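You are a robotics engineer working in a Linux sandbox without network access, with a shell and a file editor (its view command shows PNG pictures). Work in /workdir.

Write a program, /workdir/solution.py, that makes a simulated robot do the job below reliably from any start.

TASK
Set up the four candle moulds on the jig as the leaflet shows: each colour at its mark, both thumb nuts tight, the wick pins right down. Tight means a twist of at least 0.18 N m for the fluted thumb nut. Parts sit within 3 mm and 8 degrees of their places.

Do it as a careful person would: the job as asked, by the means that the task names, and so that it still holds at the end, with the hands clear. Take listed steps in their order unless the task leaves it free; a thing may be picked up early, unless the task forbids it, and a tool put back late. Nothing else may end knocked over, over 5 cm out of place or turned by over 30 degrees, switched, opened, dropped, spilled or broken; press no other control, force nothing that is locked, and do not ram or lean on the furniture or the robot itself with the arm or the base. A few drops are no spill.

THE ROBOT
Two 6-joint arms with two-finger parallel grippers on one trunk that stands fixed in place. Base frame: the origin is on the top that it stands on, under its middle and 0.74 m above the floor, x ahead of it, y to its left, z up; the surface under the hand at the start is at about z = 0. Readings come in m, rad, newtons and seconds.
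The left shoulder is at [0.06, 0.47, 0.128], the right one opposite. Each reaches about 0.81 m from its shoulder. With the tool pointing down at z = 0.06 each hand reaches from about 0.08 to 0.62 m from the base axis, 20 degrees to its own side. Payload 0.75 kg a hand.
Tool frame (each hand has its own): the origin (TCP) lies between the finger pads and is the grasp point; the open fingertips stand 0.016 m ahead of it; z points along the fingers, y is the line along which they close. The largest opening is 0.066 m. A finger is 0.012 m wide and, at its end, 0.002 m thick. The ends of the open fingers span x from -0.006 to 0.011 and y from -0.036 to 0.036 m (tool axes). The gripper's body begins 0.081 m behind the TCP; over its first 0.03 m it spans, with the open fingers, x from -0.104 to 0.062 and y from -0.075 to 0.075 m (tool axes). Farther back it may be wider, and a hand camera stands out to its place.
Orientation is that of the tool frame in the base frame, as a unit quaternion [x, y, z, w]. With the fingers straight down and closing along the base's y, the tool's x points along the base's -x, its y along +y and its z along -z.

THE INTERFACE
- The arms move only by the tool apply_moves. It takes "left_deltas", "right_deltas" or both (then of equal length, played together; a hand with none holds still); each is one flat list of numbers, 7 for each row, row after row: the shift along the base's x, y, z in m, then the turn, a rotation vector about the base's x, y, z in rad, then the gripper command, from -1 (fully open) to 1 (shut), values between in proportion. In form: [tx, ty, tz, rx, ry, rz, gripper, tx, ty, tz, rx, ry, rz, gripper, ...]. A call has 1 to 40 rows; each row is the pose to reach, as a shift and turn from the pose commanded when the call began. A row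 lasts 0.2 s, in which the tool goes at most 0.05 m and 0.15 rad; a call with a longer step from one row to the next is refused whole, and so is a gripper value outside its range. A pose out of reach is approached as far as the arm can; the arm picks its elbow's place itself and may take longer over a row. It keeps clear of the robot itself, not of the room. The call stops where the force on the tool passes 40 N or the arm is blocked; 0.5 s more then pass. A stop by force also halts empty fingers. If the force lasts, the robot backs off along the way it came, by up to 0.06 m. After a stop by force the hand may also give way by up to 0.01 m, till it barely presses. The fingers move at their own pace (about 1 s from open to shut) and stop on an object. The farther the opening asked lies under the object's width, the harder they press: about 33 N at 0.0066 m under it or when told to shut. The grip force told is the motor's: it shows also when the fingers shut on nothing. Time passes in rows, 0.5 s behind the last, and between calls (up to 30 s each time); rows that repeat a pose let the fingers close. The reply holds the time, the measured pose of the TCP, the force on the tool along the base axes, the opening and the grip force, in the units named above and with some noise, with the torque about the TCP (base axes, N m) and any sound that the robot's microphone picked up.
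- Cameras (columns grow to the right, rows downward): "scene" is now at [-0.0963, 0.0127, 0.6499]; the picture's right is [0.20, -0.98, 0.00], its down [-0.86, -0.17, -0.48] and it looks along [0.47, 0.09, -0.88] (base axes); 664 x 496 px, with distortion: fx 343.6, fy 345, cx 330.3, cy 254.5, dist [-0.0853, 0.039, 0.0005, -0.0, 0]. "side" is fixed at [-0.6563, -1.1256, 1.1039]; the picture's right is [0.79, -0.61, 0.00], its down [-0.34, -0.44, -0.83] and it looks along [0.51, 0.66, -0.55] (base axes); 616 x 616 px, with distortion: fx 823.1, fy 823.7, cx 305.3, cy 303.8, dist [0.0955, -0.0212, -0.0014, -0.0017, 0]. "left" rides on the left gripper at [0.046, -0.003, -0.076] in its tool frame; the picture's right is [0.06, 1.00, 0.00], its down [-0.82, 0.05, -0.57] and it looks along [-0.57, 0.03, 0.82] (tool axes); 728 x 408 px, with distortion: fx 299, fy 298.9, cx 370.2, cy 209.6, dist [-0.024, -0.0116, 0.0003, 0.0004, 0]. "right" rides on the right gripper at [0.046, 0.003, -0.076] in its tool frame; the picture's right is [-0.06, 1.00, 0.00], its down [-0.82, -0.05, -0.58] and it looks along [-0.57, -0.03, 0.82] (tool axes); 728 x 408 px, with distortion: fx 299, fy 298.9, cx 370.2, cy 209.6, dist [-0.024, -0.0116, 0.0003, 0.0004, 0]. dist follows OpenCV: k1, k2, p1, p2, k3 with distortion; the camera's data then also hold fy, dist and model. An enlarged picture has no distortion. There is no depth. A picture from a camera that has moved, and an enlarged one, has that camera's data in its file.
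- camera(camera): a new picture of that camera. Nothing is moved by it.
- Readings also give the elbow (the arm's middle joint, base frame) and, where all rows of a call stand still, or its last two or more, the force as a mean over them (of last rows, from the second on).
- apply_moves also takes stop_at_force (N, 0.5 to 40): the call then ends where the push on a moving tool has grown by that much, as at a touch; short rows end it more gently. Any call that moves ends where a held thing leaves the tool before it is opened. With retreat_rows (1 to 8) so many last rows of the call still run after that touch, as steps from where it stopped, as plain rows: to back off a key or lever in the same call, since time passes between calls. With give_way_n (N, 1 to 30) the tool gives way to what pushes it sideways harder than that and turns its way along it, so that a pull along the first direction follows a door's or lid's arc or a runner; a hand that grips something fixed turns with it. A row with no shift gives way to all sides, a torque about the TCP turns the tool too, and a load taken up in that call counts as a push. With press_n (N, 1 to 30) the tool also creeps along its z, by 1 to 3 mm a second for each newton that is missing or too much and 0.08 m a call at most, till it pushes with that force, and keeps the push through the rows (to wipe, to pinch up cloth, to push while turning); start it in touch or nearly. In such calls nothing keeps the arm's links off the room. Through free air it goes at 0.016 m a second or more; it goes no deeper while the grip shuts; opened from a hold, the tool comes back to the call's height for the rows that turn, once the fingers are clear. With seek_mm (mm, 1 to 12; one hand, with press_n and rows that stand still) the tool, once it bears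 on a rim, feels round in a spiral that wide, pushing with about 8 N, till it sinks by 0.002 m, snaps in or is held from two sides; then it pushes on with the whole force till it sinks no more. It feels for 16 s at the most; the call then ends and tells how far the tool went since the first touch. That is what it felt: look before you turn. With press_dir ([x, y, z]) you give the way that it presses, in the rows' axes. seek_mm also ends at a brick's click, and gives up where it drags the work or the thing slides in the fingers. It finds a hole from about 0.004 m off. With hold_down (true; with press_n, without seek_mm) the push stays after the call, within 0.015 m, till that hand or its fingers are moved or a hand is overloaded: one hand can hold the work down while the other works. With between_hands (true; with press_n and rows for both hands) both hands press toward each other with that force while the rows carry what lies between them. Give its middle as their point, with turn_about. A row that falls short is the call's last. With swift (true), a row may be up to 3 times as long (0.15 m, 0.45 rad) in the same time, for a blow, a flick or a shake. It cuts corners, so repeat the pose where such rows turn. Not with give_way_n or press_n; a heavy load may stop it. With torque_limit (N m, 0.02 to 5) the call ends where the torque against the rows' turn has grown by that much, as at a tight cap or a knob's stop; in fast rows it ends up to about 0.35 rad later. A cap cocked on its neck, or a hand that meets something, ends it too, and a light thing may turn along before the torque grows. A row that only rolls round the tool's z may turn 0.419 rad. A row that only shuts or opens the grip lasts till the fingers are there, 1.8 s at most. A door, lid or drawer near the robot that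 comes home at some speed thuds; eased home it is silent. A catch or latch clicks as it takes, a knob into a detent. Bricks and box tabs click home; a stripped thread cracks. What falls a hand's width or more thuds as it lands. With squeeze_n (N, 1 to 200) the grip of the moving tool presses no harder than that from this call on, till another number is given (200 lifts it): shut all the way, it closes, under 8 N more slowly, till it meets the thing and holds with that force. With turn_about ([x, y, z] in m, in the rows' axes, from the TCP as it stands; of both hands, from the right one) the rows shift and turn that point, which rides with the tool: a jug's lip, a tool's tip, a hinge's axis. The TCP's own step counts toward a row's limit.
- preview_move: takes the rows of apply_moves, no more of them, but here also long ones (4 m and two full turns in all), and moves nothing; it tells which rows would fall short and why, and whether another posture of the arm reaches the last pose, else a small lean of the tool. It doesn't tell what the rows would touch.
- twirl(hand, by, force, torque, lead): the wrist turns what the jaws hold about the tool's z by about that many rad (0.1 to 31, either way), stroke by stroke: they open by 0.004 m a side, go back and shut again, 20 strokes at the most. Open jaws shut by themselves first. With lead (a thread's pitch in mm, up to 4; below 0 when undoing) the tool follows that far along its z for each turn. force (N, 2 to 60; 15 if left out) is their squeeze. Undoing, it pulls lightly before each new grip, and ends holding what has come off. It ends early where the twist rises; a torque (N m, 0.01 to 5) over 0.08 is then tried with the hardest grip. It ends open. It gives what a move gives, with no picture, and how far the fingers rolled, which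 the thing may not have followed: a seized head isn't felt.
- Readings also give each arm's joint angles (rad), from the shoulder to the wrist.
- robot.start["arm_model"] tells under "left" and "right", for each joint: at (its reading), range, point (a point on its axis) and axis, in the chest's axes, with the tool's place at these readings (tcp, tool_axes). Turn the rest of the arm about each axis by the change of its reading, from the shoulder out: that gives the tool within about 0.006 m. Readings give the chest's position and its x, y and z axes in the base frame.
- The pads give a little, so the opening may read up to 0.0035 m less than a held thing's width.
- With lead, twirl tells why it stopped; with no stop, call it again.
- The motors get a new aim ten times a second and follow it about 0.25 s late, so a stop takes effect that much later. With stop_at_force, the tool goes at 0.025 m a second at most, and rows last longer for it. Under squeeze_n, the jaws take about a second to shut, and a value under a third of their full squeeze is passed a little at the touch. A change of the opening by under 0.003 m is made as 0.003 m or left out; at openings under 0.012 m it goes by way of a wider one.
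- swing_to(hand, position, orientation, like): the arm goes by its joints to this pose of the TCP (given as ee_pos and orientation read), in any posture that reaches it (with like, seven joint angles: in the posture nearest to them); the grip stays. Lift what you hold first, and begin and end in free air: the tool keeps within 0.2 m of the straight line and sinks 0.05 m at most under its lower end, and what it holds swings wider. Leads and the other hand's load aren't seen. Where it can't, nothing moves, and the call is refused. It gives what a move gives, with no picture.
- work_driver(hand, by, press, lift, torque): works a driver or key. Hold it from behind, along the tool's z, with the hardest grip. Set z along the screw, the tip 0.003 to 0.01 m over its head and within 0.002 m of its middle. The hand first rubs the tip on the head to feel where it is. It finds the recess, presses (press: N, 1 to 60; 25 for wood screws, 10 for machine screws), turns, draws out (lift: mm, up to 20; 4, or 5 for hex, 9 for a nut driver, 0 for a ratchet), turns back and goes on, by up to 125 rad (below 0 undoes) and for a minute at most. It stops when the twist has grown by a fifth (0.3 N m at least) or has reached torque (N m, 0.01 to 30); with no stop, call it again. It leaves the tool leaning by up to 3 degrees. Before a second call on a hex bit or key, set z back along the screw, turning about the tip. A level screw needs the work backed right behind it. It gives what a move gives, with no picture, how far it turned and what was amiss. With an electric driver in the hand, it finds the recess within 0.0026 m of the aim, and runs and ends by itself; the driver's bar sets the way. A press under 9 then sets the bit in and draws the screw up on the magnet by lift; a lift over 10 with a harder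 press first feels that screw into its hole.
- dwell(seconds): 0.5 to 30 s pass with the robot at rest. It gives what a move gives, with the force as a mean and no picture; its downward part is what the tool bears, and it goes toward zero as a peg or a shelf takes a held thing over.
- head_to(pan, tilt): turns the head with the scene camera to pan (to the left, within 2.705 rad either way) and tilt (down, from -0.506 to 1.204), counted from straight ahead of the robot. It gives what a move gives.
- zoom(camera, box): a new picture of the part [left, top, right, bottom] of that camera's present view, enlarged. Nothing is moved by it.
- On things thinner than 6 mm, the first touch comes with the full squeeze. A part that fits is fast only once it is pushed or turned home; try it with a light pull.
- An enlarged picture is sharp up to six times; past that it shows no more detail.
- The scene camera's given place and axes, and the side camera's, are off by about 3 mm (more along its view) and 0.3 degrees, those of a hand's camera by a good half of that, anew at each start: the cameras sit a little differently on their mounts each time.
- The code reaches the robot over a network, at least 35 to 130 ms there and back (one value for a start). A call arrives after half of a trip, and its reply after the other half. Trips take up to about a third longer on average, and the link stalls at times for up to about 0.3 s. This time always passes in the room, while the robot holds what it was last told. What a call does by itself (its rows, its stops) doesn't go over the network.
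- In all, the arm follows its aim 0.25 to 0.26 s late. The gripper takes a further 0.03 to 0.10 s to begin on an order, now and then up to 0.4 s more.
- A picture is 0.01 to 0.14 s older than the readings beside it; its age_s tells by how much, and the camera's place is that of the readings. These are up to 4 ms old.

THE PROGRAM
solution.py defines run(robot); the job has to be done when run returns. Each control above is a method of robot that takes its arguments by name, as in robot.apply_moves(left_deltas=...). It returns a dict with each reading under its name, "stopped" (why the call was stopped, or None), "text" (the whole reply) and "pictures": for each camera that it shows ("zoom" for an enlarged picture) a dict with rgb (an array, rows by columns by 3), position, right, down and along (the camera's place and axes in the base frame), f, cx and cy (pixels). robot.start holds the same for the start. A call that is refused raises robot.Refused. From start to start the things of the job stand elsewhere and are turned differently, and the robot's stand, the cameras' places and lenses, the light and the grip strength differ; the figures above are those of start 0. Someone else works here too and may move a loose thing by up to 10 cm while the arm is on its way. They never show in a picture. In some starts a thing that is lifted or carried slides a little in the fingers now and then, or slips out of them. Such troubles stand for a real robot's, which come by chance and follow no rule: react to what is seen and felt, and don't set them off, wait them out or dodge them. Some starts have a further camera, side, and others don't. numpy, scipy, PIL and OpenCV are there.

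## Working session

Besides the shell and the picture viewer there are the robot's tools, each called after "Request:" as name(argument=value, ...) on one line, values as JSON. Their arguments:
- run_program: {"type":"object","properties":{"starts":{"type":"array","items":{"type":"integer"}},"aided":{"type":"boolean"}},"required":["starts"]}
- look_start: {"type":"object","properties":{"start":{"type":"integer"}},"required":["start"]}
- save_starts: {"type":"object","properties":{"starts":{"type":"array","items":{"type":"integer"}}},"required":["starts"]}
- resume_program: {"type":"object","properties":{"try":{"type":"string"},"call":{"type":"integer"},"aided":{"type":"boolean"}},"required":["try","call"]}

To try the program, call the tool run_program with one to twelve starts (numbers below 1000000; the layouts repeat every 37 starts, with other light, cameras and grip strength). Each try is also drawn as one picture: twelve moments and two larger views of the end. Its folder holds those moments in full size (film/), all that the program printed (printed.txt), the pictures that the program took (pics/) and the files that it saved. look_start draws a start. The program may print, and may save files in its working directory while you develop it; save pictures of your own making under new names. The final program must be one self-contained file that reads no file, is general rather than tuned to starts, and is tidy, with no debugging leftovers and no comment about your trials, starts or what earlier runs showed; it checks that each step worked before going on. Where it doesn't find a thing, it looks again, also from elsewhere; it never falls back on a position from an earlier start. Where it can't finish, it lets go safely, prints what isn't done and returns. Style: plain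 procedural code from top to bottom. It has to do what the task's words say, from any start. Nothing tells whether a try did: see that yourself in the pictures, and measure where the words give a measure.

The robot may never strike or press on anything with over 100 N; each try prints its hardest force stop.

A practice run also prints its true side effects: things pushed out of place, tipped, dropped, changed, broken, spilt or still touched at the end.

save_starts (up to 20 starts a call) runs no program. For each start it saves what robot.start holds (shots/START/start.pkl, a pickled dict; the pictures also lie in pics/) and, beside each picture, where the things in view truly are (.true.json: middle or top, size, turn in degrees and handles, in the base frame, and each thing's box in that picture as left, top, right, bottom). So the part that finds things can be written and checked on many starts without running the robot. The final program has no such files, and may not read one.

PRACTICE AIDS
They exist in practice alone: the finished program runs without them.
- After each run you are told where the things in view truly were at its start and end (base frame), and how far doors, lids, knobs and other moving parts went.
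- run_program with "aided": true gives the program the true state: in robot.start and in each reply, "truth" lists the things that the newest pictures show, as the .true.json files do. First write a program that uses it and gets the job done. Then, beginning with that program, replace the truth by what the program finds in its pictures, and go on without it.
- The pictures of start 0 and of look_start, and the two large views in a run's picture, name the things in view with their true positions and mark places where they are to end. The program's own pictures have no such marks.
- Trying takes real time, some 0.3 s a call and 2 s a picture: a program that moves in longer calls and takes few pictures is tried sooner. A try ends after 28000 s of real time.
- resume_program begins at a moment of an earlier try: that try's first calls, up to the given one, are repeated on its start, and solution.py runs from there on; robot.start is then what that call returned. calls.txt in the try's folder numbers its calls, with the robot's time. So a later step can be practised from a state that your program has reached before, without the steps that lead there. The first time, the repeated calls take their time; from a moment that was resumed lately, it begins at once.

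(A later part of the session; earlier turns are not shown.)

```bash
cd /workdir; cat src/i_plan.py src/j_steps.py
```

```text
# ---------------------------------------------------------------- choosing hand, grip and way

PINCH_Z = {"seal": 5.5, "tube": 56, "cap": 10, "bar": 5.5, "nut": 10.5, "pin": 100}
TIPS_Z = {"seal": 2.4, "tube": 42, "cap": 4.5, "bar": 1.2, "nut": 3, "pin": 92.5}
MOUTH_Z = {"seal": SPIGOT_TOP, "tube": SPIGOT_TOP, "cap": 94, "bar": STUD_TOP, "nut": STUD_TOP, "pin": 111}
TILTS = np.array([0, 8, -8, 16, -16, 24, -24, 32, -32]) * DEG
CANTS = np.array([0, 10, -10, 16, -16]) * DEG
OVER_ALL = 0.16
HOPELESS = 1000.0


def width_of(part):
    """What lies between the pads; a seal would squash, so it is taken by its wall."""
    wall = {"tube": 3.3, "cap": 4.9}.get(part["kind"])
    return MM * (2 * (BORE[part["colour"]] + wall) if wall else {"seal": 8, "bar": 20, "nut": 28.8, "pin": 17.6}[part["kind"]])


def offset_of(part):
    """How far from a part's axis the fingers meet."""
    return (BORE[part["colour"]] + 4) * MM if part["kind"] == "seal" else 0.0


def gripping(part, pose, heading, tilt, cant, side):
    """The tool pose that has the part between the pads, with the lowest corner of the fingertips at its proper height."""
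    kind, R = part["kind"], attitude(heading, tilt, cant)
    depth = (PINCH_Z[kind] - TIPS_Z[kind] - 7 * abs(np.sin(tilt))) * MM - (width_of(part) / 2 + 4 * MM) * abs(np.sin(cant))
    pinch = [0 if kind == "nut" else 1.5 * MM, side * offset_of(part), TIP - min(depth / np.cos(tilt), TIP)]
    return make_pose(carry(pose, [0, 0, PINCH_Z[kind] * MM]) - R @ pinch, R)


def headings_of(part, pose):
    """The headings at which the fingers close on two flats."""
    first = yaw_of(pose) + (0 if part["kind"] == "bar" else 90 * DEG) if period_of(part) else 0
    return first + np.arange(0, 2 * np.pi - 0.01, period_of(part) or 15 * DEG)


def obstacles(but=None):
    """Points on everything that the hand must not touch."""
    ring = np.c_[np.cos(np.arange(0, 6.28, 0.1)), np.sin(np.arange(0, 6.28, 0.1)), np.zeros(63)]
    columns = [(np.zeros(3), 0.045, 0.04), (np.zeros(3), 0.025, 0.4)]
    columns += [(SHOULDER[hand] * [1, 1, 0], radius, top) for hand in HANDS for radius, top in ((0.105, 0.025), (0.075, 0.17))]
    points = [foot + ring * radius + [0, 0, z] for foot, radius, top in columns for z in np.arange(top, 0, -0.02)]
    bodies = [body for body in fixed_bodies() + loose_bodies(but) if but is None or body[1] is not but["pose"]]
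    return np.vstack(points + [cell["big things"]] + [outline(model, pose, np.array([0, 0, 1.0]))[0] for model, pose in bodies])


def clearance(tool, opening, points):
    """How far the hand stays from the points, and all but its fingertips from the table."""
    model, local = hand_model(round(opening / MM)), carry(inverse(tool), points)
    local = local[(np.abs(local - [-0.025, 0, -0.1]) < [0.11, 0.1, 0.14]).all(1)]
    gaps = [(local @ planes[:, :3].T - planes[:, 3]).max(1).min() for planes, _ in model["solids"] if len(local)]
    return min(gaps + [carry(tool, model["corners"])[:, 2].min(), 0.02])


def strain(hand, tool, rise):
    """A cost that grows as a pose, or the one above it, comes near the arm's limits."""
    low, high = joints_for(hand, tool), joints_for(hand, shifted(tool, [0, 0, rise]))
    if min(margin_of(low), margin_of(high)) < 0:
        return HOPELESS
    stretch = 6 * ramp(high[2], 1.2, LOWEST[2]) ** 2
    return stretch + 3 * ramp(abs(low[5]), 2.7, HIGHEST[5]) + 0.1 * abs(low[5]) + abs(low[3])


def cost_of(hand, tool, width, rise, points):
    """What speaks against having the tool there with a thing of that width, and the opening to come and go with."""
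    cost = strain(hand, tool, rise)
    if cost >= HOPELESS:
        return cost, FULL_OPEN
    poses, options = (tool, shifted(tool, [0, 0, 0.025]), shifted(tool, -0.03 * tool[:3, 2])), []
    for spare, price in ((12 * MM, 0), (7 * MM, 1.5)):
        room = min(clearance(pose, min(width + spare, FULL_OPEN), points) for pose in poses)
        options.append((cost + price + 8 * ramp(room, 10 * MM, 0) ** 2 + 3 * max(0, -room / MM), min(width + spare, FULL_OPEN)))
        if room > 6 * MM:
            break
    return min(options)


def best_grip(hand, part, pose, lean, points):
    """The best of the grips with this tilt, cant and side on a part that stands at a pose: its cost, its angles and the opening."""
    distance = length(points[:, :2] - pose[:2, 3])
    points = points[(distance < 0.22) & ((distance > 0.032) | (points[:, 2] > (SPIGOT_TOP + 1) * MM))]
    options = [(*cost_of(hand, gripping(part, pose, heading, *lean), width_of(part), rise_at(part, pose), points), heading)
               for heading in headings_of(part, pose)]
    cost, opening, heading = min(options)
    return {"cost": cost, "opening": opening, "angles": (heading, *lean)}


def rise_at(part, pose):
    """How far a part has to go straight up to be clear of where it stands."""
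    if pose[2, 3] > 10 * MM:
        return MOUTH_Z[part["kind"]] * MM - pose[2, 3] + 12 * MM
    return RACK_TOP * MM + 5 * MM if part["kind"] == "pin" else 0.025


def leans_for(part, final):
    """The tilts, cants and sides that a part may be held with, on its way to its place or only to a stopover."""
    kind = part["kind"]
    tilts = [0.0] if kind == "nut" and final else TILTS[TILTS < 20 * DEG] if kind == "pin" else TILTS
    cants = CANTS if kind == "bar" and not final else [0.0]
    return [(tilt, cant, side) for cant in cants for tilt in tilts for side in ((1, -1) if kind == "seal" else (0,))]


def best_leg(part, start, end, points, final):
    """The best way for one hand to take a part from one pose to another."""
    best = {"cost": HOPELESS}
    for lean in leans_for(part, final):
        price = (lean[0] / (14 * DEG)) ** 2 + (lean[1] / (7 * DEG)) ** 2
        for hand in HANDS:
            if price < best["cost"]:
                take = best_grip(hand, part, start, lean, points)
                if price + take["cost"] < best["cost"]:
                    put = best_grip(hand, part, end, lean, points)
                    if price + take["cost"] + put["cost"] < best["cost"]:
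                        best = {"cost": price + take["cost"] + put["cost"], "hand": hand, "take": take, "put": put}
    return best


def free_spots(part, points, middle=None):
    """Bare places on the table, those first that both hands reach best, or that are nearest to a middle."""
    grid = np.stack(np.meshgrid(np.arange(0.04, 0.56, 0.015), np.arange(-0.6, 0.6, 0.015), [0.0]), -1).reshape(-1, 3)
    room = cKDTree(points[points[:, 2] < 0.14][:, :2]).query(grid[:, :2])[0] - length(part["model"]["points"][:, :2]).max()
    far = np.max([length((grid - SHOULDER[hand])[:, :2]) for hand in HANDS], 0) if middle is None else length((grid - middle)[:, :2])
    on_jig = (np.abs(carry(inverse(cell["jig"]), grid)[:, :2]) < [0.05, 0.175]).all(1)
    order, spots = np.argsort(far + 1.5 * np.maximum(0.045 - room, 0)), []
    for index in order[(room[order] > 0.014) & ~on_jig[order]]:
        if len(spots) < 4 and all(length(grid[index] - other) > 0.04 for other in spots):
            spots.append(grid[index])
    return spots


def stopovers(part, place, points):
    """Places where a part can change hands or grips: the table, or for a pin another mould."""
    if part["kind"] == "pin":
        return [other for other in places if other["kind"] == "pin" and other["part"] is None and other is not place]
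    yaws = np.linspace(0, period_of(part), 3 if period_of(part) > 1 else 1, False)
    return [{"pose": make_pose(point, rot_z(yaw))} for point in free_spots(part, points) for yaw in yaws]


def plan_move(part, place):
    """The next move toward a place: straight there, or to a stopover if that is far better."""
    points = obstacles(but=part)
    best = dict(best_leg(part, part["pose"], place["pose"], points, True), to=place)
    detour = 5 + 10 * part["stopovers"]
    if best["cost"] > detour + 2:
        for stopover in stopovers(part, place, points):
            onward = best_leg(part, stopover["pose"], place["pose"], points, True)["cost"] + detour
            if onward < best["cost"]:
                leg = best_leg(part, part["pose"], stopover["pose"], points, False)
                if leg["cost"] + onward < best["cost"]:
                    best = dict(leg, cost=leg["cost"] + onward, to=stopover)
    return dict(best, part=part)


def next_move(kind):
    """The best move toward one of the empty places for a kind of part.

    The pins go first to the moulds farthest from their rack, so that the nearer ones can serve as stopovers.
    """
    empty = [place for place in places if place["kind"] == kind and place["part"] is None]
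    spare = [part for part in loose_parts() if part["kind"] == kind and part["pose"] is not None]
    if kind == "pin":
        order = sorted((place for place in places if place["kind"] == kind),
                       key=lambda place: -length(place["pose"][:2, 3] - cell.get("rack", np.eye(4))[:2, 3]))
        first = [place["part"] for place in order].index(None)
        empty, spare = [order[first]], [place["part"] for place in order[first:] if place["part"]] + spare
    best = {"cost": HOPELESS}
    for place in empty:
        for part in spare:
            if part["colour"] == place["colour"] and best["cost"] > 4:
                best = min(best, plan_move(part, place), key=lambda move: move["cost"])
    return best


# ---------------------------------------------------------------- taking a part

SQUEEZE = {"seal": 25, "tube": 20, "cap": 20, "bar": 30, "nut": 20, "pin": 20}
HELD_DOUBT = np.r_[2.5 * MM, 0.8 * MM, 2.5 * MM, 2.5 * DEG, 4 * DEG, 2.5 * DEG]


def learn_arm(hand):
    """Shows the jig to the hand's camera from several sides, to learn how far the arm's readings are off."""
    side, views, fingers, fits = 1 if hand == "left" else -1, [], False, 0
    x, y = cell["jig"][:2, 3]
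    arms[hand]["opening"] = FULL_OPEN
    for heading, out in ((-90, 0.1), (-20, 0.1), (-180, 0.13), (-135, 0.06), (-60, 0.16), (90, 0.0)):
        if fits < 3:
            travel(hand, make_pose([x, side * np.clip(side * y + out, 0.03, 0.4), 0.19], attitude(side * heading * DEG)), 0.19)
            views.append(snap(hand))
            fingers = fingers or find_fingers(hand, views)
            fits += take_bearings(hand, views[-1], fixed_bodies(), loose_bodies()) > 0.55
    arms[hand]["knows jig"] = fits > 1
    if fits < 2:
        raise Trouble(f"the {hand} hand's camera does not find the jig")


def take_turn(hand):
    """Gets the other hand out of the way and this one ready."""
    park(HANDS[hand == "left"])
    if not arms[hand]["knows jig"]:
        learn_arm(hand)


def like(part, pose, model_pose):
    """Of the poses in which a part looks the same as in this one, that which is nearest to the model pose."""
    turn = yaw_of(inverse(pose) @ model_pose)
    period = period_of(part)
    return pose @ make_pose([0, 0, 0], rot_z(turn - wrap(turn, period) if period else turn))


def measure(hand, view, part, guess, doubt):
    """Fits a standing part in the hand camera's picture, beginning from a guess; tells how well it fitted.

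    What the part's doubt cannot account for is taken as the arm's error.
    """
    tool, middle = tool_pose(hand), middle_of(*body_of(part))
    M = about(tool[:3, 3] - middle)
    prior = arm_doubt(hand) + M @ np.diag(np.square(doubt)) @ M.T
    view["pose"] = tool @ arms[hand]["eye"]
    others = [body for body in fixed_bodies() + loose_bodies() if body[1] is not part["pose"]]
    guess = like(part, guess, part["pose"])
    motion, share, cov = fit_edges([view], [(part["model"], guess)], prior, near(others, middle, 0.1) + [hand_body(hand)],
                                   tool[:3, 3], (8, 6, 4, 3, 2, 2), part["pose"] @ inverse(guess))
    if share > 0.5:
        learn_pose(hand, motion @ guess @ inverse(part["pose"]), prior, cov)
        view["pose"] = tool_pose(hand) @ arms[hand]["eye"]
        part["pose"] = tool_pose(hand) @ inverse(tool) @ motion @ guess
    return share


def look_at(hand, part, radius):
    """Measures anew a part that is about to be taken."""
    view, middle = snap(hand), middle_of(*body_of(part))
    others = [body for body in fixed_bodies() + loose_bodies() if body[1] is not part["pose"]]
    stances = [make_pose([0, 0, 0], rot_z(yaw)) @ part["pose"] for yaw in np.array([0, 9, -9] if period_of(part) else [0]) * DEG]
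    found = [(1, part["pose"])]
    if radius:
        found = spot_part(view, part, stances, middle, radius, near(others, middle, 0.1) + [hand_body(hand)],
                          loose=(4 * MM, 1.5 * DEG), count=4)
        found = [fit for fit in found if fit[0] > 0.2 and length(middle_of(part["model"], fit[1]) - middle) < radius]
    lean = 2 * DEG if part["kind"] == "pin" else 0.2 * DEG
    if not found or measure(hand, view, part, found[0][1], [3 * MM, 3 * MM, 0.3 * MM, lean, lean, 4 * DEG]) <= 0.5:
        part["pose"] = None
        raise Trouble(f"the {part['name']} is not where it was")


def grip_now(part, angles):
    """The grip on a part as it stands now that is nearest to the one planned."""
    headings = headings_of(part, part["pose"]) if period_of(part) else np.array([angles[0]])
    return gripping(part, part["pose"], headings[np.abs(wrap(headings - angles[0])).argmin()], *angles[1:])


def come_down(hand, goal, side, height, hop=10 * MM):
    """Glides down to a pose, and again from a little above until the tool is near enough sideways and in height."""
    for attempt in range(4):
        if attempt:
            glide(hand, shifted(goal, [0, 0, hop]))
        glide(hand, goal, 6 * MM)
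        off = gap(goal, tool_pose(hand))
        if length(off[:2]) < side and abs(off[2]) < height:
            break


def take(hand, part, grip):
    """Looks at a part from above and from close by, closes the fingers on it, and lifts it clear."""
    arm, kind, points = arms[hand], part["kind"], obstacles(but=part)
    goal = grip_now(part, grip["angles"])
    for back in np.arange(0.04, 0.15, 0.02) + (HEIGHT[kind] - TIPS_Z[kind]) * MM:
        hover = shifted(goal, -back * goal[:3, 2])
        if clearance(hover, grip["opening"], points) > 15 * MM or margin_of(joints_for(hand, hover)) < 0.05:
            break
    arm["opening"] = grip["opening"]
    travel(hand, hover, OVER_ALL + TIP)
    look_at(hand, part, 25 * MM)
    goal = grip_now(part, grip["angles"])
    glide(hand, shifted(goal, -(HEIGHT[kind] - TIPS_Z[kind] + 6) * MM * goal[:3, 2]), 0.012)
    look_at(hand, part, 0)
    come_down(hand, grip_now(part, grip["angles"]), 1.8 * MM, 1.2 * MM)
    set_fingers(hand, 0, squeeze_n=SQUEEZE[kind])
    if not -5 * MM < arm["width"] - width_of(part) < 2.5 * MM:
        raise Trouble(f"the fingers have not closed on the {part['name']}")
    tool, stood = tool_pose(hand), part["pose"]
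    arm["holds"], arm["grip"] = part, centred(part, inverse(tool) @ stood)
    if part["seat"]:
        part["seat"]["part"] = part["seat"] = None
    part["pose"] = None
    lift = rise_at(part, stood) * stood[:3, 2]
    drive(hand, along_line(hand, tool, shifted(tool, lift), arm["q"][5])[1:], free=False)
    check_held(hand, snap(hand))


def centred(part, grip):
    """A part's pose in the tool frame once the pads have pushed it into their middle and laid themselves on it."""
    up = grip[:3, 2] * [1, 0, 1] / length(grip[[0, 2], 2])
    across = np.array([0, 1.0, 0])
    square = make_pose([0, 0, 0], np.c_[across, np.cross(up, across), up])
    if part["kind"] == "bar":
        square = square @ make_pose([0, 0, 0], rot_z(90 * DEG))
    pinch = [0, 0, PINCH_Z[part["kind"]] * MM]
    x, y, z = carry(grip, pinch)
    return shifted(square, [x, np.sign(y) * offset_of(part), z] - carry(square, pinch))


def check_held(hand, view):
    """Measures how the part sits in the fingers."""
    arm, part = arms[hand], arms[hand]["holds"]
    if arm["width"] < width_of(part) - 6 * MM:
        arm["holds"] = None
        raise Trouble(f"the {part['name']} has slipped out of the fingers")
    view, fingers = dict(view, pose=arm["eye"]), [hand_body(hand, np.eye(4))]
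    pinch, best = carry(arm["grip"], [0, 0, PINCH_Z[part["kind"]] * MM]) * [1, 0, 1], (0, None)
    for x, z, pitch in ((0, 0, 0), (0, 4, 0), (0, -4, 0), (0, 0, 8), (0, 0, -8), (4, 0, 0), (-4, 0, 0), (0, 8, 0), (0, 0, 16), (0, 0, -16)):
        guess = nudged(arm["grip"], np.array([x * MM, 0, z * MM, 0, pitch * DEG, 0]), pinch)
        motion, share, _ = fit_edges([view], [(part["model"], guess)], HELD_DOUBT, fingers, pinch, (12, 8, 6, 4, 3, 2, 2))
        best = max(best, (share, motion @ guess), key=lambda fit: fit[0])
        if share > 0.7:
            break
    if best[0] > 0.45:
        arm["grip"] = best[1]
    return best[0]


def held_pose(hand):
    return tool_pose(hand) @ arms[hand]["grip"]


# ---------------------------------------------------------------- putting a part down

DODGES = np.array([(0, 0), (0, 0), (1, 0), (-1, 0), (0, 1), (0, -1), (0.8, 0.8), (-0.8, -0.8), (0.8, -0.8), (-0.8, 0.8)]) * 0.8 * MM


def tool_for(hand, pose, heading):
    """The tool pose, about at this heading, that brings the held part to a pose or to one that looks the same."""
    part, grip = arms[hand]["holds"], arms[hand]["grip"]
    yaw = heading + 90 * DEG - np.arctan2(grip[1, 1], grip[1, 0])
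    return like(part, pose, make_pose([0, 0, 0], rot_z(yaw))) @ inverse(grip)


def look_ahead(hand):
    """One picture for both the held part and the jig."""
    view = snap(hand)
    check_held(hand, view)
    held = arms[hand]["holds"]["model"], held_pose(hand)
    return take_bearings(hand, view, fixed_bodies(), near(loose_bodies(), held[1][:3, 3], 0.15) + [held])


def carry_height(hand):
    """How high the tool has to be for the held part to pass over everything."""
    tool, part = tool_pose(hand), arms[hand]["holds"]
    return OVER_ALL + 5 * MM + max(TIP, tool[2, 3] - carry(held_pose(hand), part["model"]["points"])[:, 2].min())


def let_go(hand, opening):
    """Takes the push off, opens the fingers and lifts them clear of the part."""
    arm, part = arms[hand], arms[hand]["holds"]
    part["pose"], arm["holds"] = held_pose(hand), None
    set_fingers(hand, opening)
    tool = tool_pose(hand)
    glide(hand, shifted(tool, [0, 0, (HEIGHT[part["kind"]] - TIPS_Z[part["kind"]] + 12) * MM]), 8 * MM, free=False)


def stand_on_table(hand, pose, grip):
    """Stands the held part on a bare place of the table."""
    part, heading = arms[hand]["holds"], grip["angles"][0]
    travel(hand, shifted(tool_for(hand, pose, heading), [0, 0, 0.02]), carry_height(hand))
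    check_held(hand, snap(hand))
    glide(hand, shifted(tool_for(hand, pose, heading), [0, 0, -3 * MM]), 4 * MM, free=False)
    let_go(hand, grip["opening"])
    part["pose"] = make_pose(part["pose"][:3, 3] * [1, 1, 0], rot_z(yaw_of(part["pose"])))
    part["stopovers"] += 1


def over_mouth(hand, place, heading, height, dodge=(0, 0)):
    """The tool pose that has the foot of the held part at a height over the mouth of its place."""
    return tool_for(hand, shifted(place["pose"], [*dodge, (MOUTH_Z[place["kind"]] - SEAT_Z[place["kind"]]) * MM + height]), heading)


def sunk(hand):
    """How far the foot of the held part is under the mouth of its place."""
    return MOUTH_Z[arms[hand]["holds"]["kind"]] * MM - held_pose(hand)[2, 3]


def enter(hand, place, heading, dodge):
    """Aims from close above, and brings the held part down into the mouth of its place; tells whether it went in."""
    kind = place["kind"]
    glide(hand, over_mouth(hand, place, heading, 9 * MM, dodge), 6 * MM)
    look_ahead(hand)
    glide(hand, over_mouth(hand, place, heading, -MM * (3 if kind == "seal" else 9), dodge), 3 * MM, free=False)
    if kind == "seal":
        return sunk(hand) > 0.8 * MM and length((held_pose(hand) - place["pose"])[:2, 3]) < 1.8 * MM
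    return sunk(hand) > 3.5 * MM or kind == "nut"


def push_home(hand, place, heading):
    """Pushes the held part down to its seat; tells whether it has got there."""
    glide(hand, shifted(tool_for(hand, place["pose"], heading), [0, 0, -6 * MM]), 5 * MM, free=False)
    look_ahead(hand)
    return held_pose(hand)[2, 3] - place["pose"][2, 3] < 2.5 * MM


def insert(hand, place, heading):
    """Brings the held part over its place and down into it; where it lands on the rim, it is lifted and aimed again."""
    travel(hand, over_mouth(hand, place, heading, 18 * MM), carry_height(hand))
    look_ahead(hand)
    for dodge in DODGES:
        if enter(hand, place, heading, dodge) and (place["kind"] in ("seal", "nut") or push_home(hand, place, heading)):
            return
        glide(hand, over_mouth(hand, place, heading, 18 * MM), 6 * MM, free=False)
    raise Trouble(f"the {place['name']} does not go in")


def sits(hand, part, place):
    """Looks whether a part that was let go sits in its place."""
    view, part["pose"] = snap(hand), like(part, place["pose"], part["pose"])
    seat = part["pose"]
    take_bearings(hand, view, fixed_bodies(), near(loose_bodies(), seat[:3, 3], 0.15))
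    share = measure(hand, view, part, seat, [1 * MM, 1 * MM, 2 * MM, 2 * DEG, 2 * DEG, 2 * DEG])
    off, part["pose"] = gap(part["pose"], seat), seat
    return share > 0.55 and length(off[:2]) < 2.5 * MM and abs(off[2]) < 3 * MM and length(off[3:]) < 6 * DEG


def press_seal(hand, place, tool):
    """A seal tips as it is let go and may stick on its spigot: the shut fingertips push its high side down."""
    outward = (tool[:3, 3] + TIP * tool[:3, 2] - place["pose"][:3, 3]) * [1, 1, 0]
    low = shifted(tool, 1.5 * MM * outward / length(outward) + [0, 0, (HEIGHT["seal"] - TIPS_Z["seal"] + 1) * MM])
    set_fingers(hand, 0)
    glide(hand, shifted(low, [0, 0, 20 * MM]), 6 * MM)
    glide(hand, low, 3 * MM, free=False)
    glide(hand, shifted(low, [0, 0, 30 * MM]), 8 * MM, free=False)


def put(hand, place, grip):
    part, heading = arms[hand]["holds"], grip["angles"][0]
    insert(hand, place, heading)
    home = tool_for(hand, place["pose"], heading)
    if part["kind"] == "nut":
        screw_down(hand, place)
    else:
        let_go(hand, grip["opening"])
    for _ in range(3):
        if sits(hand, part, place):
            part["seat"], place["part"] = place, part
            return
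        if part["kind"] == "seal":
            press_seal(hand, place, home)
    raise Trouble(f"the {place['name']} does not sit in its place")


def carry_out(move):
    hand, part = move["hand"], move["part"]
    take_turn(hand)
    take(hand, part, move["take"])
    if "kind" in move["to"]:
        put(hand, move["to"], move["put"])
    else:
        stand_on_table(hand, move["to"]["pose"], move["put"])
```

```bash
cd /workdir/dev; cat e8.py e7.py dbg.py rec.py build.py
```

```text
PITCH = 1.25 * MM
def on_stud(hand, place, z, heading):
    return make_pose([*place["pose"][:2, 3], z + TIPS_Z["nut"] * MM + TIP], attitude(heading))
def heading_of(T): return np.arctan2(-T[1, 0], -T[0, 0])
def twist_now(hand): return cell['robot'].last[hand+'_torque'][2]
def roll(hand, place, z, turn, lead, **options):
    arm=arms[hand]; h0=heading_of(tool_pose(hand)); path=[arm['q']]
    for a in np.linspace(0, turn, int(abs(turn)/0.12)+2)[1:]:
        path.append(joints_for(hand, on_stud(hand, place, z-lead*a/2/np.pi, h0-a), path[-1][5]))
    global send
    _send=send
    def s2(h,c): _send(h,c,**options)
    send=s2
    try: drive(hand, path[1:], free=False); st=False
    except Trouble as t: st=True; say('   stop',t)
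    finally: send=_send
    L=cell['robot'].last
    say('roll',float(turn),'q5',float(arm['q'][5]),'T',L[hand+'_torque'],'F',L[hand+'_contact_force'],'w',arm['width']*1000,'N',arm['squeeze'],'off',(tool_pose(hand)[:3,3]-on_stud(hand,place,z,0)[:3,3])*1000,tool_pose(hand)[:2,2]*57.3,L.get('heard'))
    return st
def find_nut(hand, part, place):
    view=snap(hand); z=part['pose'][2,3]
    take_bearings(hand, view, fixed_bodies(), [body_of(part)])
    best=(0,part['pose'])
    for dz in (0,-2,2,-4):
        for yaw in (0,10,20):
            g=make_pose([*place['pose'][:2,3],z+dz*MM],rot_z(yaw*DEG))
            m,sh,cov=fit_edges([view],[(part['model'],g)],[.5*MM,.5*MM,3*MM,1*DEG,1*DEG,8*DEG],[hand_body(hand)],middle_of(part['model'],g),(4,3,2,2))
            if sh>best[0]: best=(sh,m@g)
    part['pose']=best[1]; say('nut',float(best[0]),(best[1][:3,3]-place['pose'][:3,3])*1000,'yaw',float(wrap(yaw_of(best[1]),30*DEG)/DEG),'lean',float(lean_of(best[1])/DEG))
def screw_down(hand,place):
    arm=arms[hand]; part=arm['holds']
    glide(hand,shifted(tool_for(hand,place['pose'],heading_of(tool_pose(hand))),[0,0,5*MM]),3*MM,free=False)
    look_ahead(hand)
    part['pose'],arm['holds']=held_pose(hand),None
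    set_fingers(hand,40*MM); find_nut(hand,part,place)
    for stroke in range(10):
        z=part['pose'][2,3]
        roll(hand,place,z+3*MM,-2.6-arm['q'][5],0); find_nut(hand,part,place); z=part['pose'][2,3]
        h=heading_of(tool_pose(hand)); h+=wrap(yaw_of(part['pose'])-h,30*DEG)
        come_down(hand,on_stud(hand,place,z,h),1.2*MM,1.5*MM,5*MM)
        set_fingers(hand,0,squeeze_n=15)
        stopped=False
        while arm['q'][5]<2.7 and not stopped:
            turn=min(1.4,2.8-arm['q'][5])
            stopped=roll(hand,place,z-(2*MM if stroke==0 else 0),turn,PITCH,torque_limit=0.15); z-=PITCH*turn/2/np.pi
        if stopped:
            set_fingers(hand,0,squeeze_n=30)
            for k in range(25):
                c=arm['command'].copy(); c[5]+=0.02; send(hand,[c,c]); L=cell['robot'].last
                say('  tighten',float(arm['q'][5]*100),float((c[5]-arm['q'][5])*100),L[hand+'_torque'],arm['width']*1000,L.get('heard'))
                if abs(L[hand+'_torque'][2])>0.33 or c[5]>2.95: break
        part['pose']=shifted(part['pose'],[0,0,z-part['pose'][2,3]])
        set_fingers(hand,40*MM); find_nut(hand,part,place)
        if stopped and abs(L[hand+'_torque'][2])>0.33: break
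    glide(hand,shifted(tool_pose(hand),[0,0,0.025]),8*MM,free=False)
def run(robot):
    robot=cell['robot']=Rec(robot); robot.n=N0; load_state(STATE); cell['robot']=robot
    for p in parts: p['model']=part_model(p['kind'],p['colour'])
    try: body(robot)
    except Exception as e: OUT.write(traceback.format_exc()); OUT.flush(); print(repr(e)[:150])
    finish()
def body(robot):
    place=[p for p in places if p['name']=='left nut'][0]; part=arms['left']['holds']
    screw_down('left',place); sits('left',part,place); part['seat'],place['part']=place,part
    troubles=0
    for kind in ('nut','pin'):
        while any(p['kind']==kind and p['part'] is None for p in places):
            move=next_move(kind); assert move['cost']<HOPELESS
            try: carry_out(move)
            except Trouble as t:
                troubles+=1; print(robot.n,str(t)[:90]); say('TROUBLE',t); assert troubles<3
                h=move['hand']; a=arms[h]
                if a['holds'] and a['width']>width_of(a['holds'])-0.005: raise
                if 'does not sit' in str(t):
                    move['part']['seat'],move['to']['part']=move['to'],move['part']; continue
                a['holds']=None; set_fingers(h,move['take']['opening']); survey()
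    for h in HANDS: park(h)
    panorama()
    print('done',robot.n,robot.t)
def run(robot):
    robot=cell['robot']=Rec(robot); set_up_arms(robot.start)
    try: body(robot)
    except Exception as e: OUT.write(traceback.format_exc()); OUT.flush(); print(repr(e)[:150])
    finish()
def screw_down(hand,place):
    arm=arms[hand]; robot=cell['robot']; look_ahead(hand); save_state()
    for k in range(8):
        r=take_readings(robot.twirl(hand=hand,by=6.3 if k<2 else 25,force=15,torque=0.26,lead=1.25)); lose_command(hand)
        say('twirl',r['stopped'],[l for l in r['text'].split('\n') if not l.startswith(('left','right','chest','head','t:'))],'z',float(held_pose(hand)[2,3]*1000),'w',arm['width'])
        snap(hand)
        if r['stopped'] or held_pose(hand)[2,3]<0.1115: break
    arm['opening']=0.045; let_go(hand,0.045)
def body(robot):
    robot.head_to(pan=0.05,tilt=1.0)
    assert survey()
    say('jig',cell['jig'][:3,3]*1000,'missing',[p['name'] for p in parts if p['pose'] is None])
    troubles=0
    for kind in SEAT_Z:
        while any(p['kind']==kind and p['part'] is None for p in places):
            move=next_move(kind); assert move['cost']<HOPELESS
            try: carry_out(move)
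            except Trouble as t:
                troubles+=1; print(robot.n,str(t)[:90]); say('TROUBLE',t); assert troubles<4
                h=move['hand']; a=arms[h]
                if a['holds'] and a['width']>width_of(a['holds'])-0.005: raise
                a['holds']=None; set_fingers(h,move['take']['opening']); survey()
    for h in HANDS: park(h)
    print('done',robot.n,robot.t)
import base64, zlib
OUT=open('out.txt','w')
def say(*a):
    OUT.write('%3d %5.0f '%(cell['robot'].n,cell['robot'].t)+' '.join(str(x).replace('\n','') if not isinstance(x,float) else '%.2f'%x for x in a)+'\n'); OUT.flush()
FITS=[]
def watch(name,show):
    fn=globals()[name]
    def g(*a,**k):
        ctx={h:(tool_pose(h),arms[h].get('grip')) for h in HANDS}
        try: r=fn(*a,**k)
        except Exception as e:
            say(name,'raised',repr(e)[:200]); raise
        try: say(name,*show(r,ctx,*a,**k))
        except Exception as e: say(name,'show failed',repr(e))
        return r
    globals()[name]=g
def keep(tag,hand,view,bodies,others):
    FITS.append(dict(tag=tag,n=cell['robot'].n,hand=hand,pose=view['pose'].copy(),bodies=[(name_of(m),p) for m,p in bodies],others=[(name_of(m),p) for m,p in others],width=arms[hand]['width']))
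def name_of(m):
    if m is JIG: return ('jig',None)
    if m is RACK: return ('rack',None)
    for p in parts:
        if p['model'] is m: return (p['kind'],p['colour'])
    return ('hand',None)
def s_glide(r,ctx,hand,goal,*a,**k):
    L=cell['robot'].last
    return hand,'moved',gap(tool_pose(hand),ctx[hand][0])[:3]*1000,'off',gap(tool_pose(hand),goal)*U,'F',L[hand+'_contact_force'],'w',arms[hand]['width']*1000
def s_bear(r,ctx,hand,view,bodies,others):
    keep('bear',hand,view,bodies,others+[hand_body(hand)]); return hand,float(r),gap(tool_pose(hand),ctx[hand][0])*U
def s_meas(r,ctx,hand,view,part,guess,doubt):
    keep('meas',hand,view,[body_of(part)],[hand_body(hand)]); return hand,part['name'],float(r),'arm',gap(tool_pose(hand),ctx[hand][0])*U,'part',part['pose'][:3,3]*1000,float(yaw_of(part['pose'])/DEG),float(lean_of(part['pose'])/DEG)
def s_held(r,ctx,hand,view):
    a=arms[hand]; keep('held',hand,dict(view,pose=a['eye']),[(a['holds']['model'],a['grip'])],[hand_body(hand,np.eye(4))])
    return hand,float(r),'change',gap(a['grip'],ctx[hand][1])*U,'foot',a['grip'][:3,3]*1000,'axis',a['grip'][:3,2]*57.3
def s_ahead(r,ctx,hand):
    T=held_pose(hand); P=min(places,key=lambda p:length(p['pose'][:2,3]-T[:2,3])+(p['kind']!=arms[hand]['holds']['kind']))
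    return P['name'],'held off',gap(T,like(arms[hand]['holds'],P['pose'],T))*U
watch('glide',s_glide); watch('take_bearings',s_bear); watch('measure',s_meas); watch('check_held',s_held); watch('look_ahead',s_ahead)
watch('travel',lambda r,ctx,hand,goal,h:(hand,goal[:3,3]*1000,'off',gap(tool_pose(hand),goal)*U,'q',arms[hand]['q']))
watch('set_fingers',lambda r,ctx,hand,o,**k:(hand,float(o*1000),'w',arms[hand]['width']*1000,'N',arms[hand]['squeeze'],'moved',gap(tool_pose(hand),ctx[hand][0])*U))
watch('find_fingers',lambda r,ctx,hand,v:(hand,r)); watch('regain_command',lambda r,ctx,hand:(hand,arms[hand]['in step'],gap(tool_pose(hand),ctx[hand][0])*U))
watch('relax',lambda r,ctx,hand:(hand,'moved',gap(tool_pose(hand),ctx[hand][0])*U))
def save_state():
    c={k:v for k,v in cell.items() if k not in('robot','plain')}
    c['plain']=dict(cell['plain'],rgb=np.zeros(cell['plain']['rgb'].shape,np.uint8),cache={})
    open('state_%d.bin'%cell['robot'].n,'wb').write(zlib.compress(pickle.dumps((c,arms,parts,places)),6))
def load_state(b):
    c,a,p,q=pickle.loads(zlib.decompress(base64.b64decode(b))); cell.update(c); arms.update(a); parts[:]=p; places[:]=q
_carry_out=carry_out
def carry_out(move):
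    save_state()
    say('=====',move['part']['name'],'->',move['to'].get('name','table'),move['hand'],float(move['cost']),'take',np.array(move['take']['angles'])/[DEG,DEG,DEG,1],move['take']['opening']*1000,'put',np.array(move['put']['angles'])/[DEG,DEG,DEG,1],move['put']['opening']*1000,'at',move['part']['pose'][:3,3]*1000)
    _carry_out(move)
def finish():
    pickle.dump(LOG,open('log.pkl','wb')); pickle.dump(FITS,open('fits.pkl','wb'))
    if 'plain' in cell: save_state()
import pickle, time, traceback
np.set_printoptions(precision=2, suppress=True, linewidth=200)
LOG=[]; U=np.r_[[1000]*3,[57.3]*3]
class Rec:
    def __init__(s,r): s.r=r; s.start=r.start; s.Refused=r.Refused; s.n=0; s.t=0
    def __getattr__(s,name):
        def f(**k):
            s.n+=1; r=getattr(s.r,name)(**k); s.t=r.get('t',s.t)
            d={a:b for a,b in r.items() if a!='pictures'}; d.update(call=name,args=k,n=s.n); LOG.append(d); s.last=r
            return r
        return f
def finish(): pickle.dump(LOG,open('log.pkl','wb'))
import sys
from ld import src
open('/workdir/solution.py','w').write((src(*sys.argv[1]) if sys.argv[1]!='all' else src())+''.join('\n'+open('/workdir/dev/'+f).read() for f in sys.argv[2:]))
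import py_compile; py_compile.compile('/workdir/solution.py',cfile='/tmp/x.pyc',doraise=True)
```

View /workdir/pics/a.png

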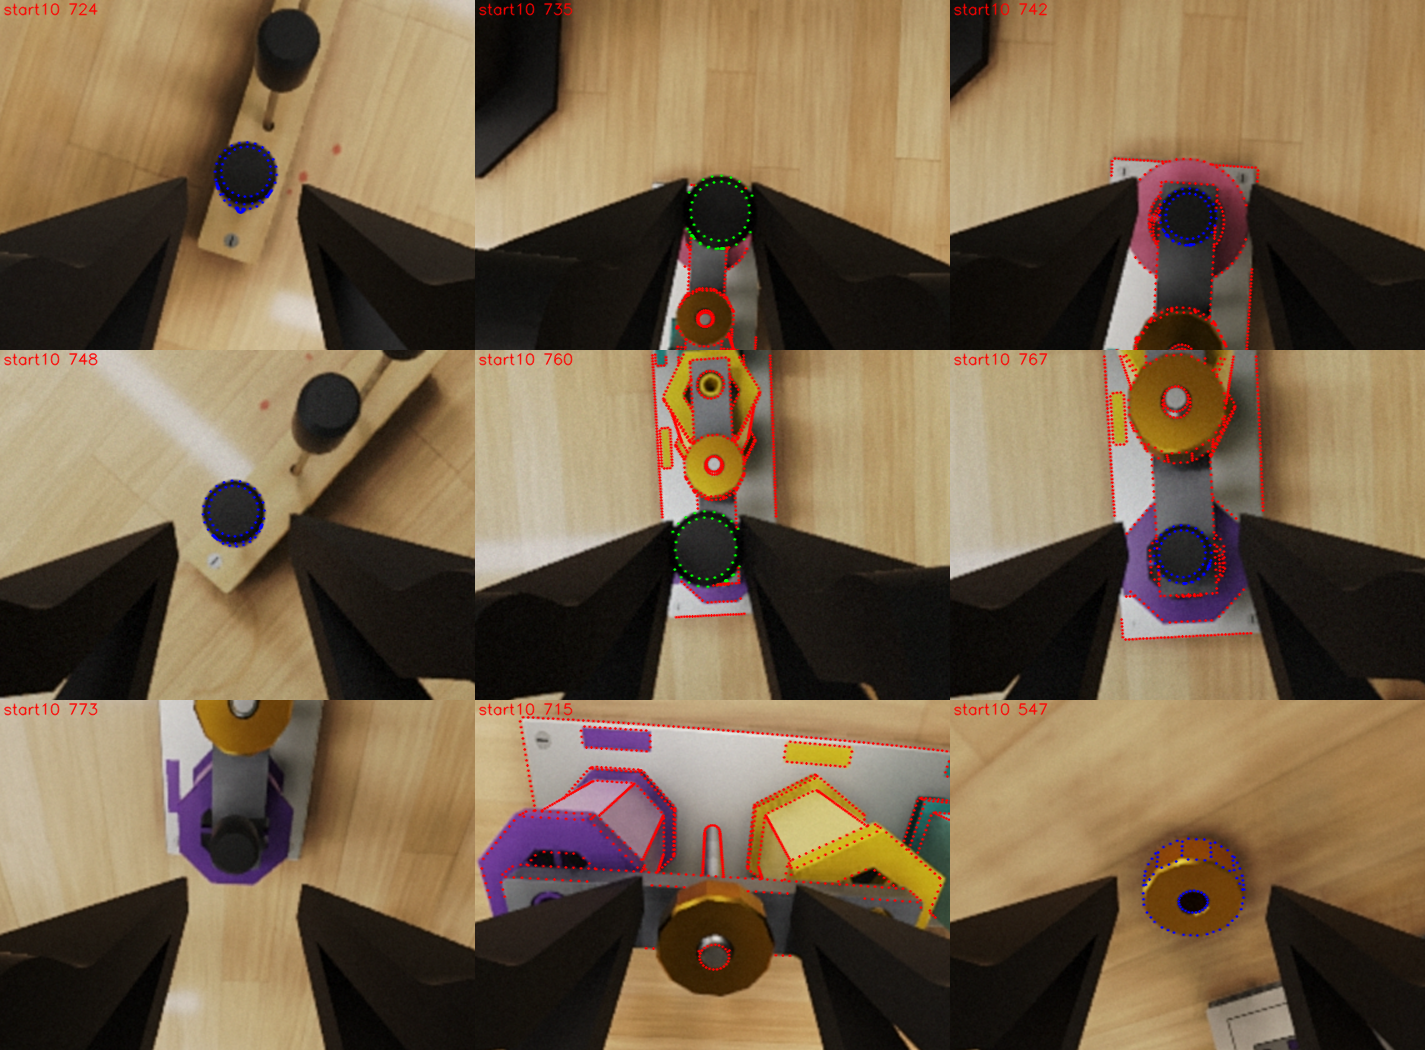

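```bash
cd /workdir/dev; cat fake.py off.py v1.py ld.py mkstate.py s1.py p1.py; ls ../runs ../runs/014_start10 | head -60; ls ../shots
```

```text
# dry run of solution.py with a kinematic robot and blind stubs, to catch slips of the pen
import sys,os,numpy as np
os.makedirs('/tmp/dry',exist_ok=True); os.chdir('/tmp/dry')
exec(open('/workdir/solution.py').read())
class Fake:
    class Refused(Exception): pass
    start={}
    def __init__(s): s.cmd={}; s.t=0; s.w={h:0.066 for h in HANDS}; s.q={}; s.rolled=0
    def reply(s,stopped=None,tz=0):
        r={'t':s.t,'stopped':stopped,'text':''}
        for h in HANDS:
            q=s.q.get(h,arms[h]['q']); T=forward(h,q)[0]
            r.update({h+'_joint angles':np.insert(q*SIGNS[h],2,0).tolist(),h+'_ee_pos':T[:3,3].tolist(),h+'_orientation':Rotation.from_matrix(T[:3,:3]).as_quat().tolist(),h+'_width':s.w[h],h+'_grip_force':0.,h+'_contact_force':[0,0,0],h+'_torque':[0,0,tz]})
        return r
    def apply_moves(s,left_deltas=None,right_deltas=None,**k):
        h='left' if left_deltas else 'right'; rows=np.array(left_deltas or right_deltas).reshape(-1,7); assert len(rows)<=40
        st=np.diff(np.vstack([np.zeros(6),rows[:,:6]]),axis=0); assert length(st[:,:3]).max()<0.05
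        R=[np.eye(3)]+[rot_of(r[3:6]) for r in rows]; assert max(length(vec_of(a@b.T)) for a,b in zip(R,R[1:]))<(0.419 if k.get('roll') else 0.15)
        s.t+=0.2*len(rows)+.5; s.q[h]=WANT.get(h,arms[h]['q']); s.w[h]=max((1-rows[-1,6])*0.033,HOLD[0] if rows[-1,6]>0.99 else 0)
        if 'torque_limit' in k:
            s.rolled+=1
            if s.rolled%9==0: return s.reply('torque',-0.2)
        return s.reply(None,-0.5 if s.rolled%9==0 else 0)
    def swing_to(s,**k): return s.reply()
    def head_to(s,**k): return s.reply()
    def dwell(s,**k): return s.reply()
WANT={}; HOLD=[0.0286]
_drive=drive
def drive(hand,path,*a,**k): WANT[hand]=path[-1]; return _drive(hand,path,*a,**k)
_take=take
def take(hand,part,grip): HOLD[0]=width_of(part); return _take(hand,part,grip)
snap=lambda h:None; look_at=lambda *a,**k:None; check_held=lambda *a,**k:.9; take_bearings=lambda *a,**k:.9; sits=lambda *a,**k:True; panorama=lambda:None; find_fingers=lambda *a:True
fit_edges=lambda *a,**k:(np.eye(4),.9,np.eye(6)*1e-6)
run(Fake()); OUT.close(); os.system('tail -n 12 out.txt | cut -c1-200')
# offline helpers: load a saved state of a run and its pictures
from ld import *
exec(src())
import zlib
np.set_printoptions(precision=2, suppress=True, linewidth=200)
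U=np.r_[[1000]*3,[57.3]*3]
@functools.cache
def log(run): return {d['n']:d for d in pickle.load(open(f'../runs/{run}/log.pkl','rb'))}
@functools.cache
def files(run):
    N=[n for n,d in log(run).items() if d['call'] in('camera','zoom')]
    F=sorted(glob.glob(f'../runs/{run}/pics/*.png'),key=lambda f:int(os.path.basename(f).split('_')[0]))[-len(N):]
    return dict(zip(N,F))
def state(run,n):
    c,a,p,q=pickle.loads(zlib.decompress(open(f'../runs/{run}/state_{n}.bin','rb').read())); cell.update(c); arms.update(a); parts[:]=p; places[:]=q
def at(run,n):
    L=log(run); k=max(k for k in L if k<=n and 'left_ee_pos' in L[k]); take_readings(L[k])
def view_at(run,n,hand):
    at(run,n); v=make_view(load(files(run)[n])); v['pose']=tool_pose(hand)@arms[hand]['eye']; return v
from ld import *
exec(src('a','b','c','d','e','f','g','h','i'))
import re
def model_of(n,w):
    return JIG if n[0]=='jig' else RACK if n[0]=='rack' else hand_model(round(w*1000)) if n[0]=='hand' else part_model(*n)
@functools.cache
def files(run):
    N=[d['n'] for d in pickle.load(open(f'../runs/{run}/log.pkl','rb')) if d['call'] in('camera','zoom')]
    F=sorted(glob.glob(f'../runs/{run}/pics/*.png'),key=lambda f:int(os.path.basename(f).split('_')[0]))[-len(N):]
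    return dict(zip(N,F))
def file_of(run,n): return files(run)[n]
def pic(run,n,box=None,s=1,tags=None):
    F=[f for f in pickle.load(open(f'../runs/{run}/fits.pkl','rb')) if f['n']==n and (not tags or f['tag'] in tags)]
    p=load(file_of(run,n)); img=None
    for f in F:
        v=make_view(p,f['pose']); B=[(model_of(m,f['width']),T) for m,T in f['bodies']]; O=[(model_of(m,f['width']),T) for m,T in f['others']]
        img=draw(v,B,O,s,{'bear':(0,0,255),'held':(0,255,0),'meas':(255,0,0)}[f['tag']],img)
    if img is None: img=cv2.resize(p['rgb'][:,:,::-1],None,fx=s,fy=s,interpolation=cv2.INTER_CUBIC)
    if box: img=img[int(box[1]*s):int(box[3]*s),int(box[0]*s):int(box[2]*s)].copy()
    cv2.putText(img,f'{run[4:]} {n}',(3,14),0,0.5,(0,0,255),1,cv2.LINE_AA); return img
if __name__=='__main__':
    ims=[]; run=None; full=os.environ.get('FULL')
    for a in sys.argv[1:]:
        if '_' in a: run=a
        else: ims.append(pic(run,int(a),None if full else (180,0,560,280),1 if full else 1.25))
    mont(ims,'../pics/a.png',2 if full else 3)
import sys, json, glob, pickle, os
def src(*names):
    return ''.join(open(f).read() for f in sorted(glob.glob('/workdir/src/*.py')) if not names or os.path.basename(f)[0] in names)
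def load(f):
    import cv2
    f=f[:-4] if f.endswith('.png') else f
    p=json.load(open(f+'.json')); p['rgb']=cv2.imread(f+'.png')[:,:,::-1].copy(); return p
def draw(view,bodies,others=(),s=1,col=(0,0,255),img=None):
    import cv2, numpy as np, __main__ as M
    if img is None: img=cv2.resize(np.clip(view['rgb'],0,255).astype(np.uint8)[:,:,::-1],None,fx=s,fy=s,interpolation=cv2.INTER_CUBIC)
    _,px,_,_=M.edges_in_view(view,bodies,others)
    for u,v in px: cv2.circle(img,(int(((u+.5)*s-.5)*16),int(((v+.5)*s-.5)*16)),12,col,-1,cv2.LINE_AA,4)
    return img
sys.path.insert(0,'/workdir')
from mont import mont
import sys,base64
run,n=sys.argv[1],int(sys.argv[2])
open('/workdir/dev/st.py','w').write('N0=%d\nSTATE=%r\n'%(n,base64.b64encode(open(f'/workdir/runs/{run}/state_{n}.bin','rb').read()).decode()))
from mos import *
from tr import *
import time
exec(src('a','b','c','d','e','f','g','h','i'))
np.set_printoptions(precision=2,suppress=True,linewidth=200)
def prep(s):
    cell.clear(); parts.clear(); places.clear(); set_up_arms(pickle.load(open(f'../shots/{s}/start.pkl','rb')))
    m,_=mosaic(s); v=make_view(m)
    k=1030/v['f'][0]; v=dict(v,rgb=cv2.resize(v['rgb'],None,fx=k,fy=k,interpolation=cv2.INTER_AREA),f=v['f']*k,centre=(v['centre']+.5)*k-.5); cell['plain']=dict(v)
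    assert find_jig(v); list_the_work(); recognise(v,loose_parts(),cell['jig'][:3,3],TABLE_REACH); find_rack(); return v
if __name__=='__main__':
  for s in map(int,sys.argv[1:]):
    t0=time.time(); v=prep(s); T=truth_of(s); bad=[]
    for p in parts:
        C=[t for k,c,t in T if k==p['kind'] and (c==p['colour'])]
        if C and p['pose'] is not None:
            d=min(length((middle_of(*body_of(p))-t['centre'])[:2]) for t in C)*1000
            if d>4: bad.append((p['name'],round(d)))
    print(s,'%.0fs'%(time.time()-t0),'missing',[p['name'] for p in parts if p['pose'] is None],bad,flush=True)
    cv2.imwrite(f'../pics/s{s}.png',draw(v,loose_bodies()+fixed_bodies()))
    pickle.dump((dict(cell,plain=None),parts,places),open(f'/tmp/sv{s}.pkl','wb'))
from p2 import *
import time
for s in map(int,sys.argv[1:]):
    prep(s); t0=time.time(); line='%d %s:'%(s,cell['jig'][:2,3]*1000)
    for p in parts:
        p['stopovers']=0
        if lean_of(p['pose'])>.3: p['pose']=make_pose(p['pose'][:3,3]*[1,1,0]+[0,.1,0])
    for kind in SEAT_Z:
      line+=' |'
      while any(p['kind']==kind and p['part'] is None for p in places):
        b=next_move(kind)
        if b['cost']>=HOPELESS: line+=' NONE'; break
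        p=b['part']
        line+=' %s:%s%d%s(%.0f)'%(b['to'].get('name','table')[:2],b['hand'][0].upper(),round(b['take']['angles'][1]/DEG),'/%d'%round(b['take']['angles'][2]/DEG) if b['take']['angles'][2] else '',b['cost'])
        p['pose']=b['to']['pose'].copy()
        if p['seat']: p['seat']['part']=p['seat']=None
        if 'name' in b['to']: p['seat']=b['to']; b['to']['part']=p
        else: p['stopovers']+=1
    print(line,'%.0fs'%(time.time()-t0),flush=True)
../runs:
002_start0
003_start0
004_start0
004_start12
004_start18
005_start0
005_start2
005_start6
005_start7
006_start1
006_start10
006_start13
006_start15
006_start17
006_start2
006_start3
006_start4
006_start5
006_start7
006_start8
006_start9
007_start1
007_start7
008_start1
008_start7
009_start1
009_start10
009_start3
010_start1
011_start1
011_start10
011_start3
012_start1
012_start10
012_start3
013_start1
013_start10
013_start2
013_start3
014_start10

../runs/014_start10:
calls.txt
film
film.png
fits.pkl
log.pkl
out.txt
pics
printed.txt
solution.py
state_540.bin
state_558.bin
state_717.bin
state_742.bin
state_767.bin
state_787.bin
0
1
10
11
12
13
14
15
16
17
18
19
2
3
4
5
6
7
8
9
```

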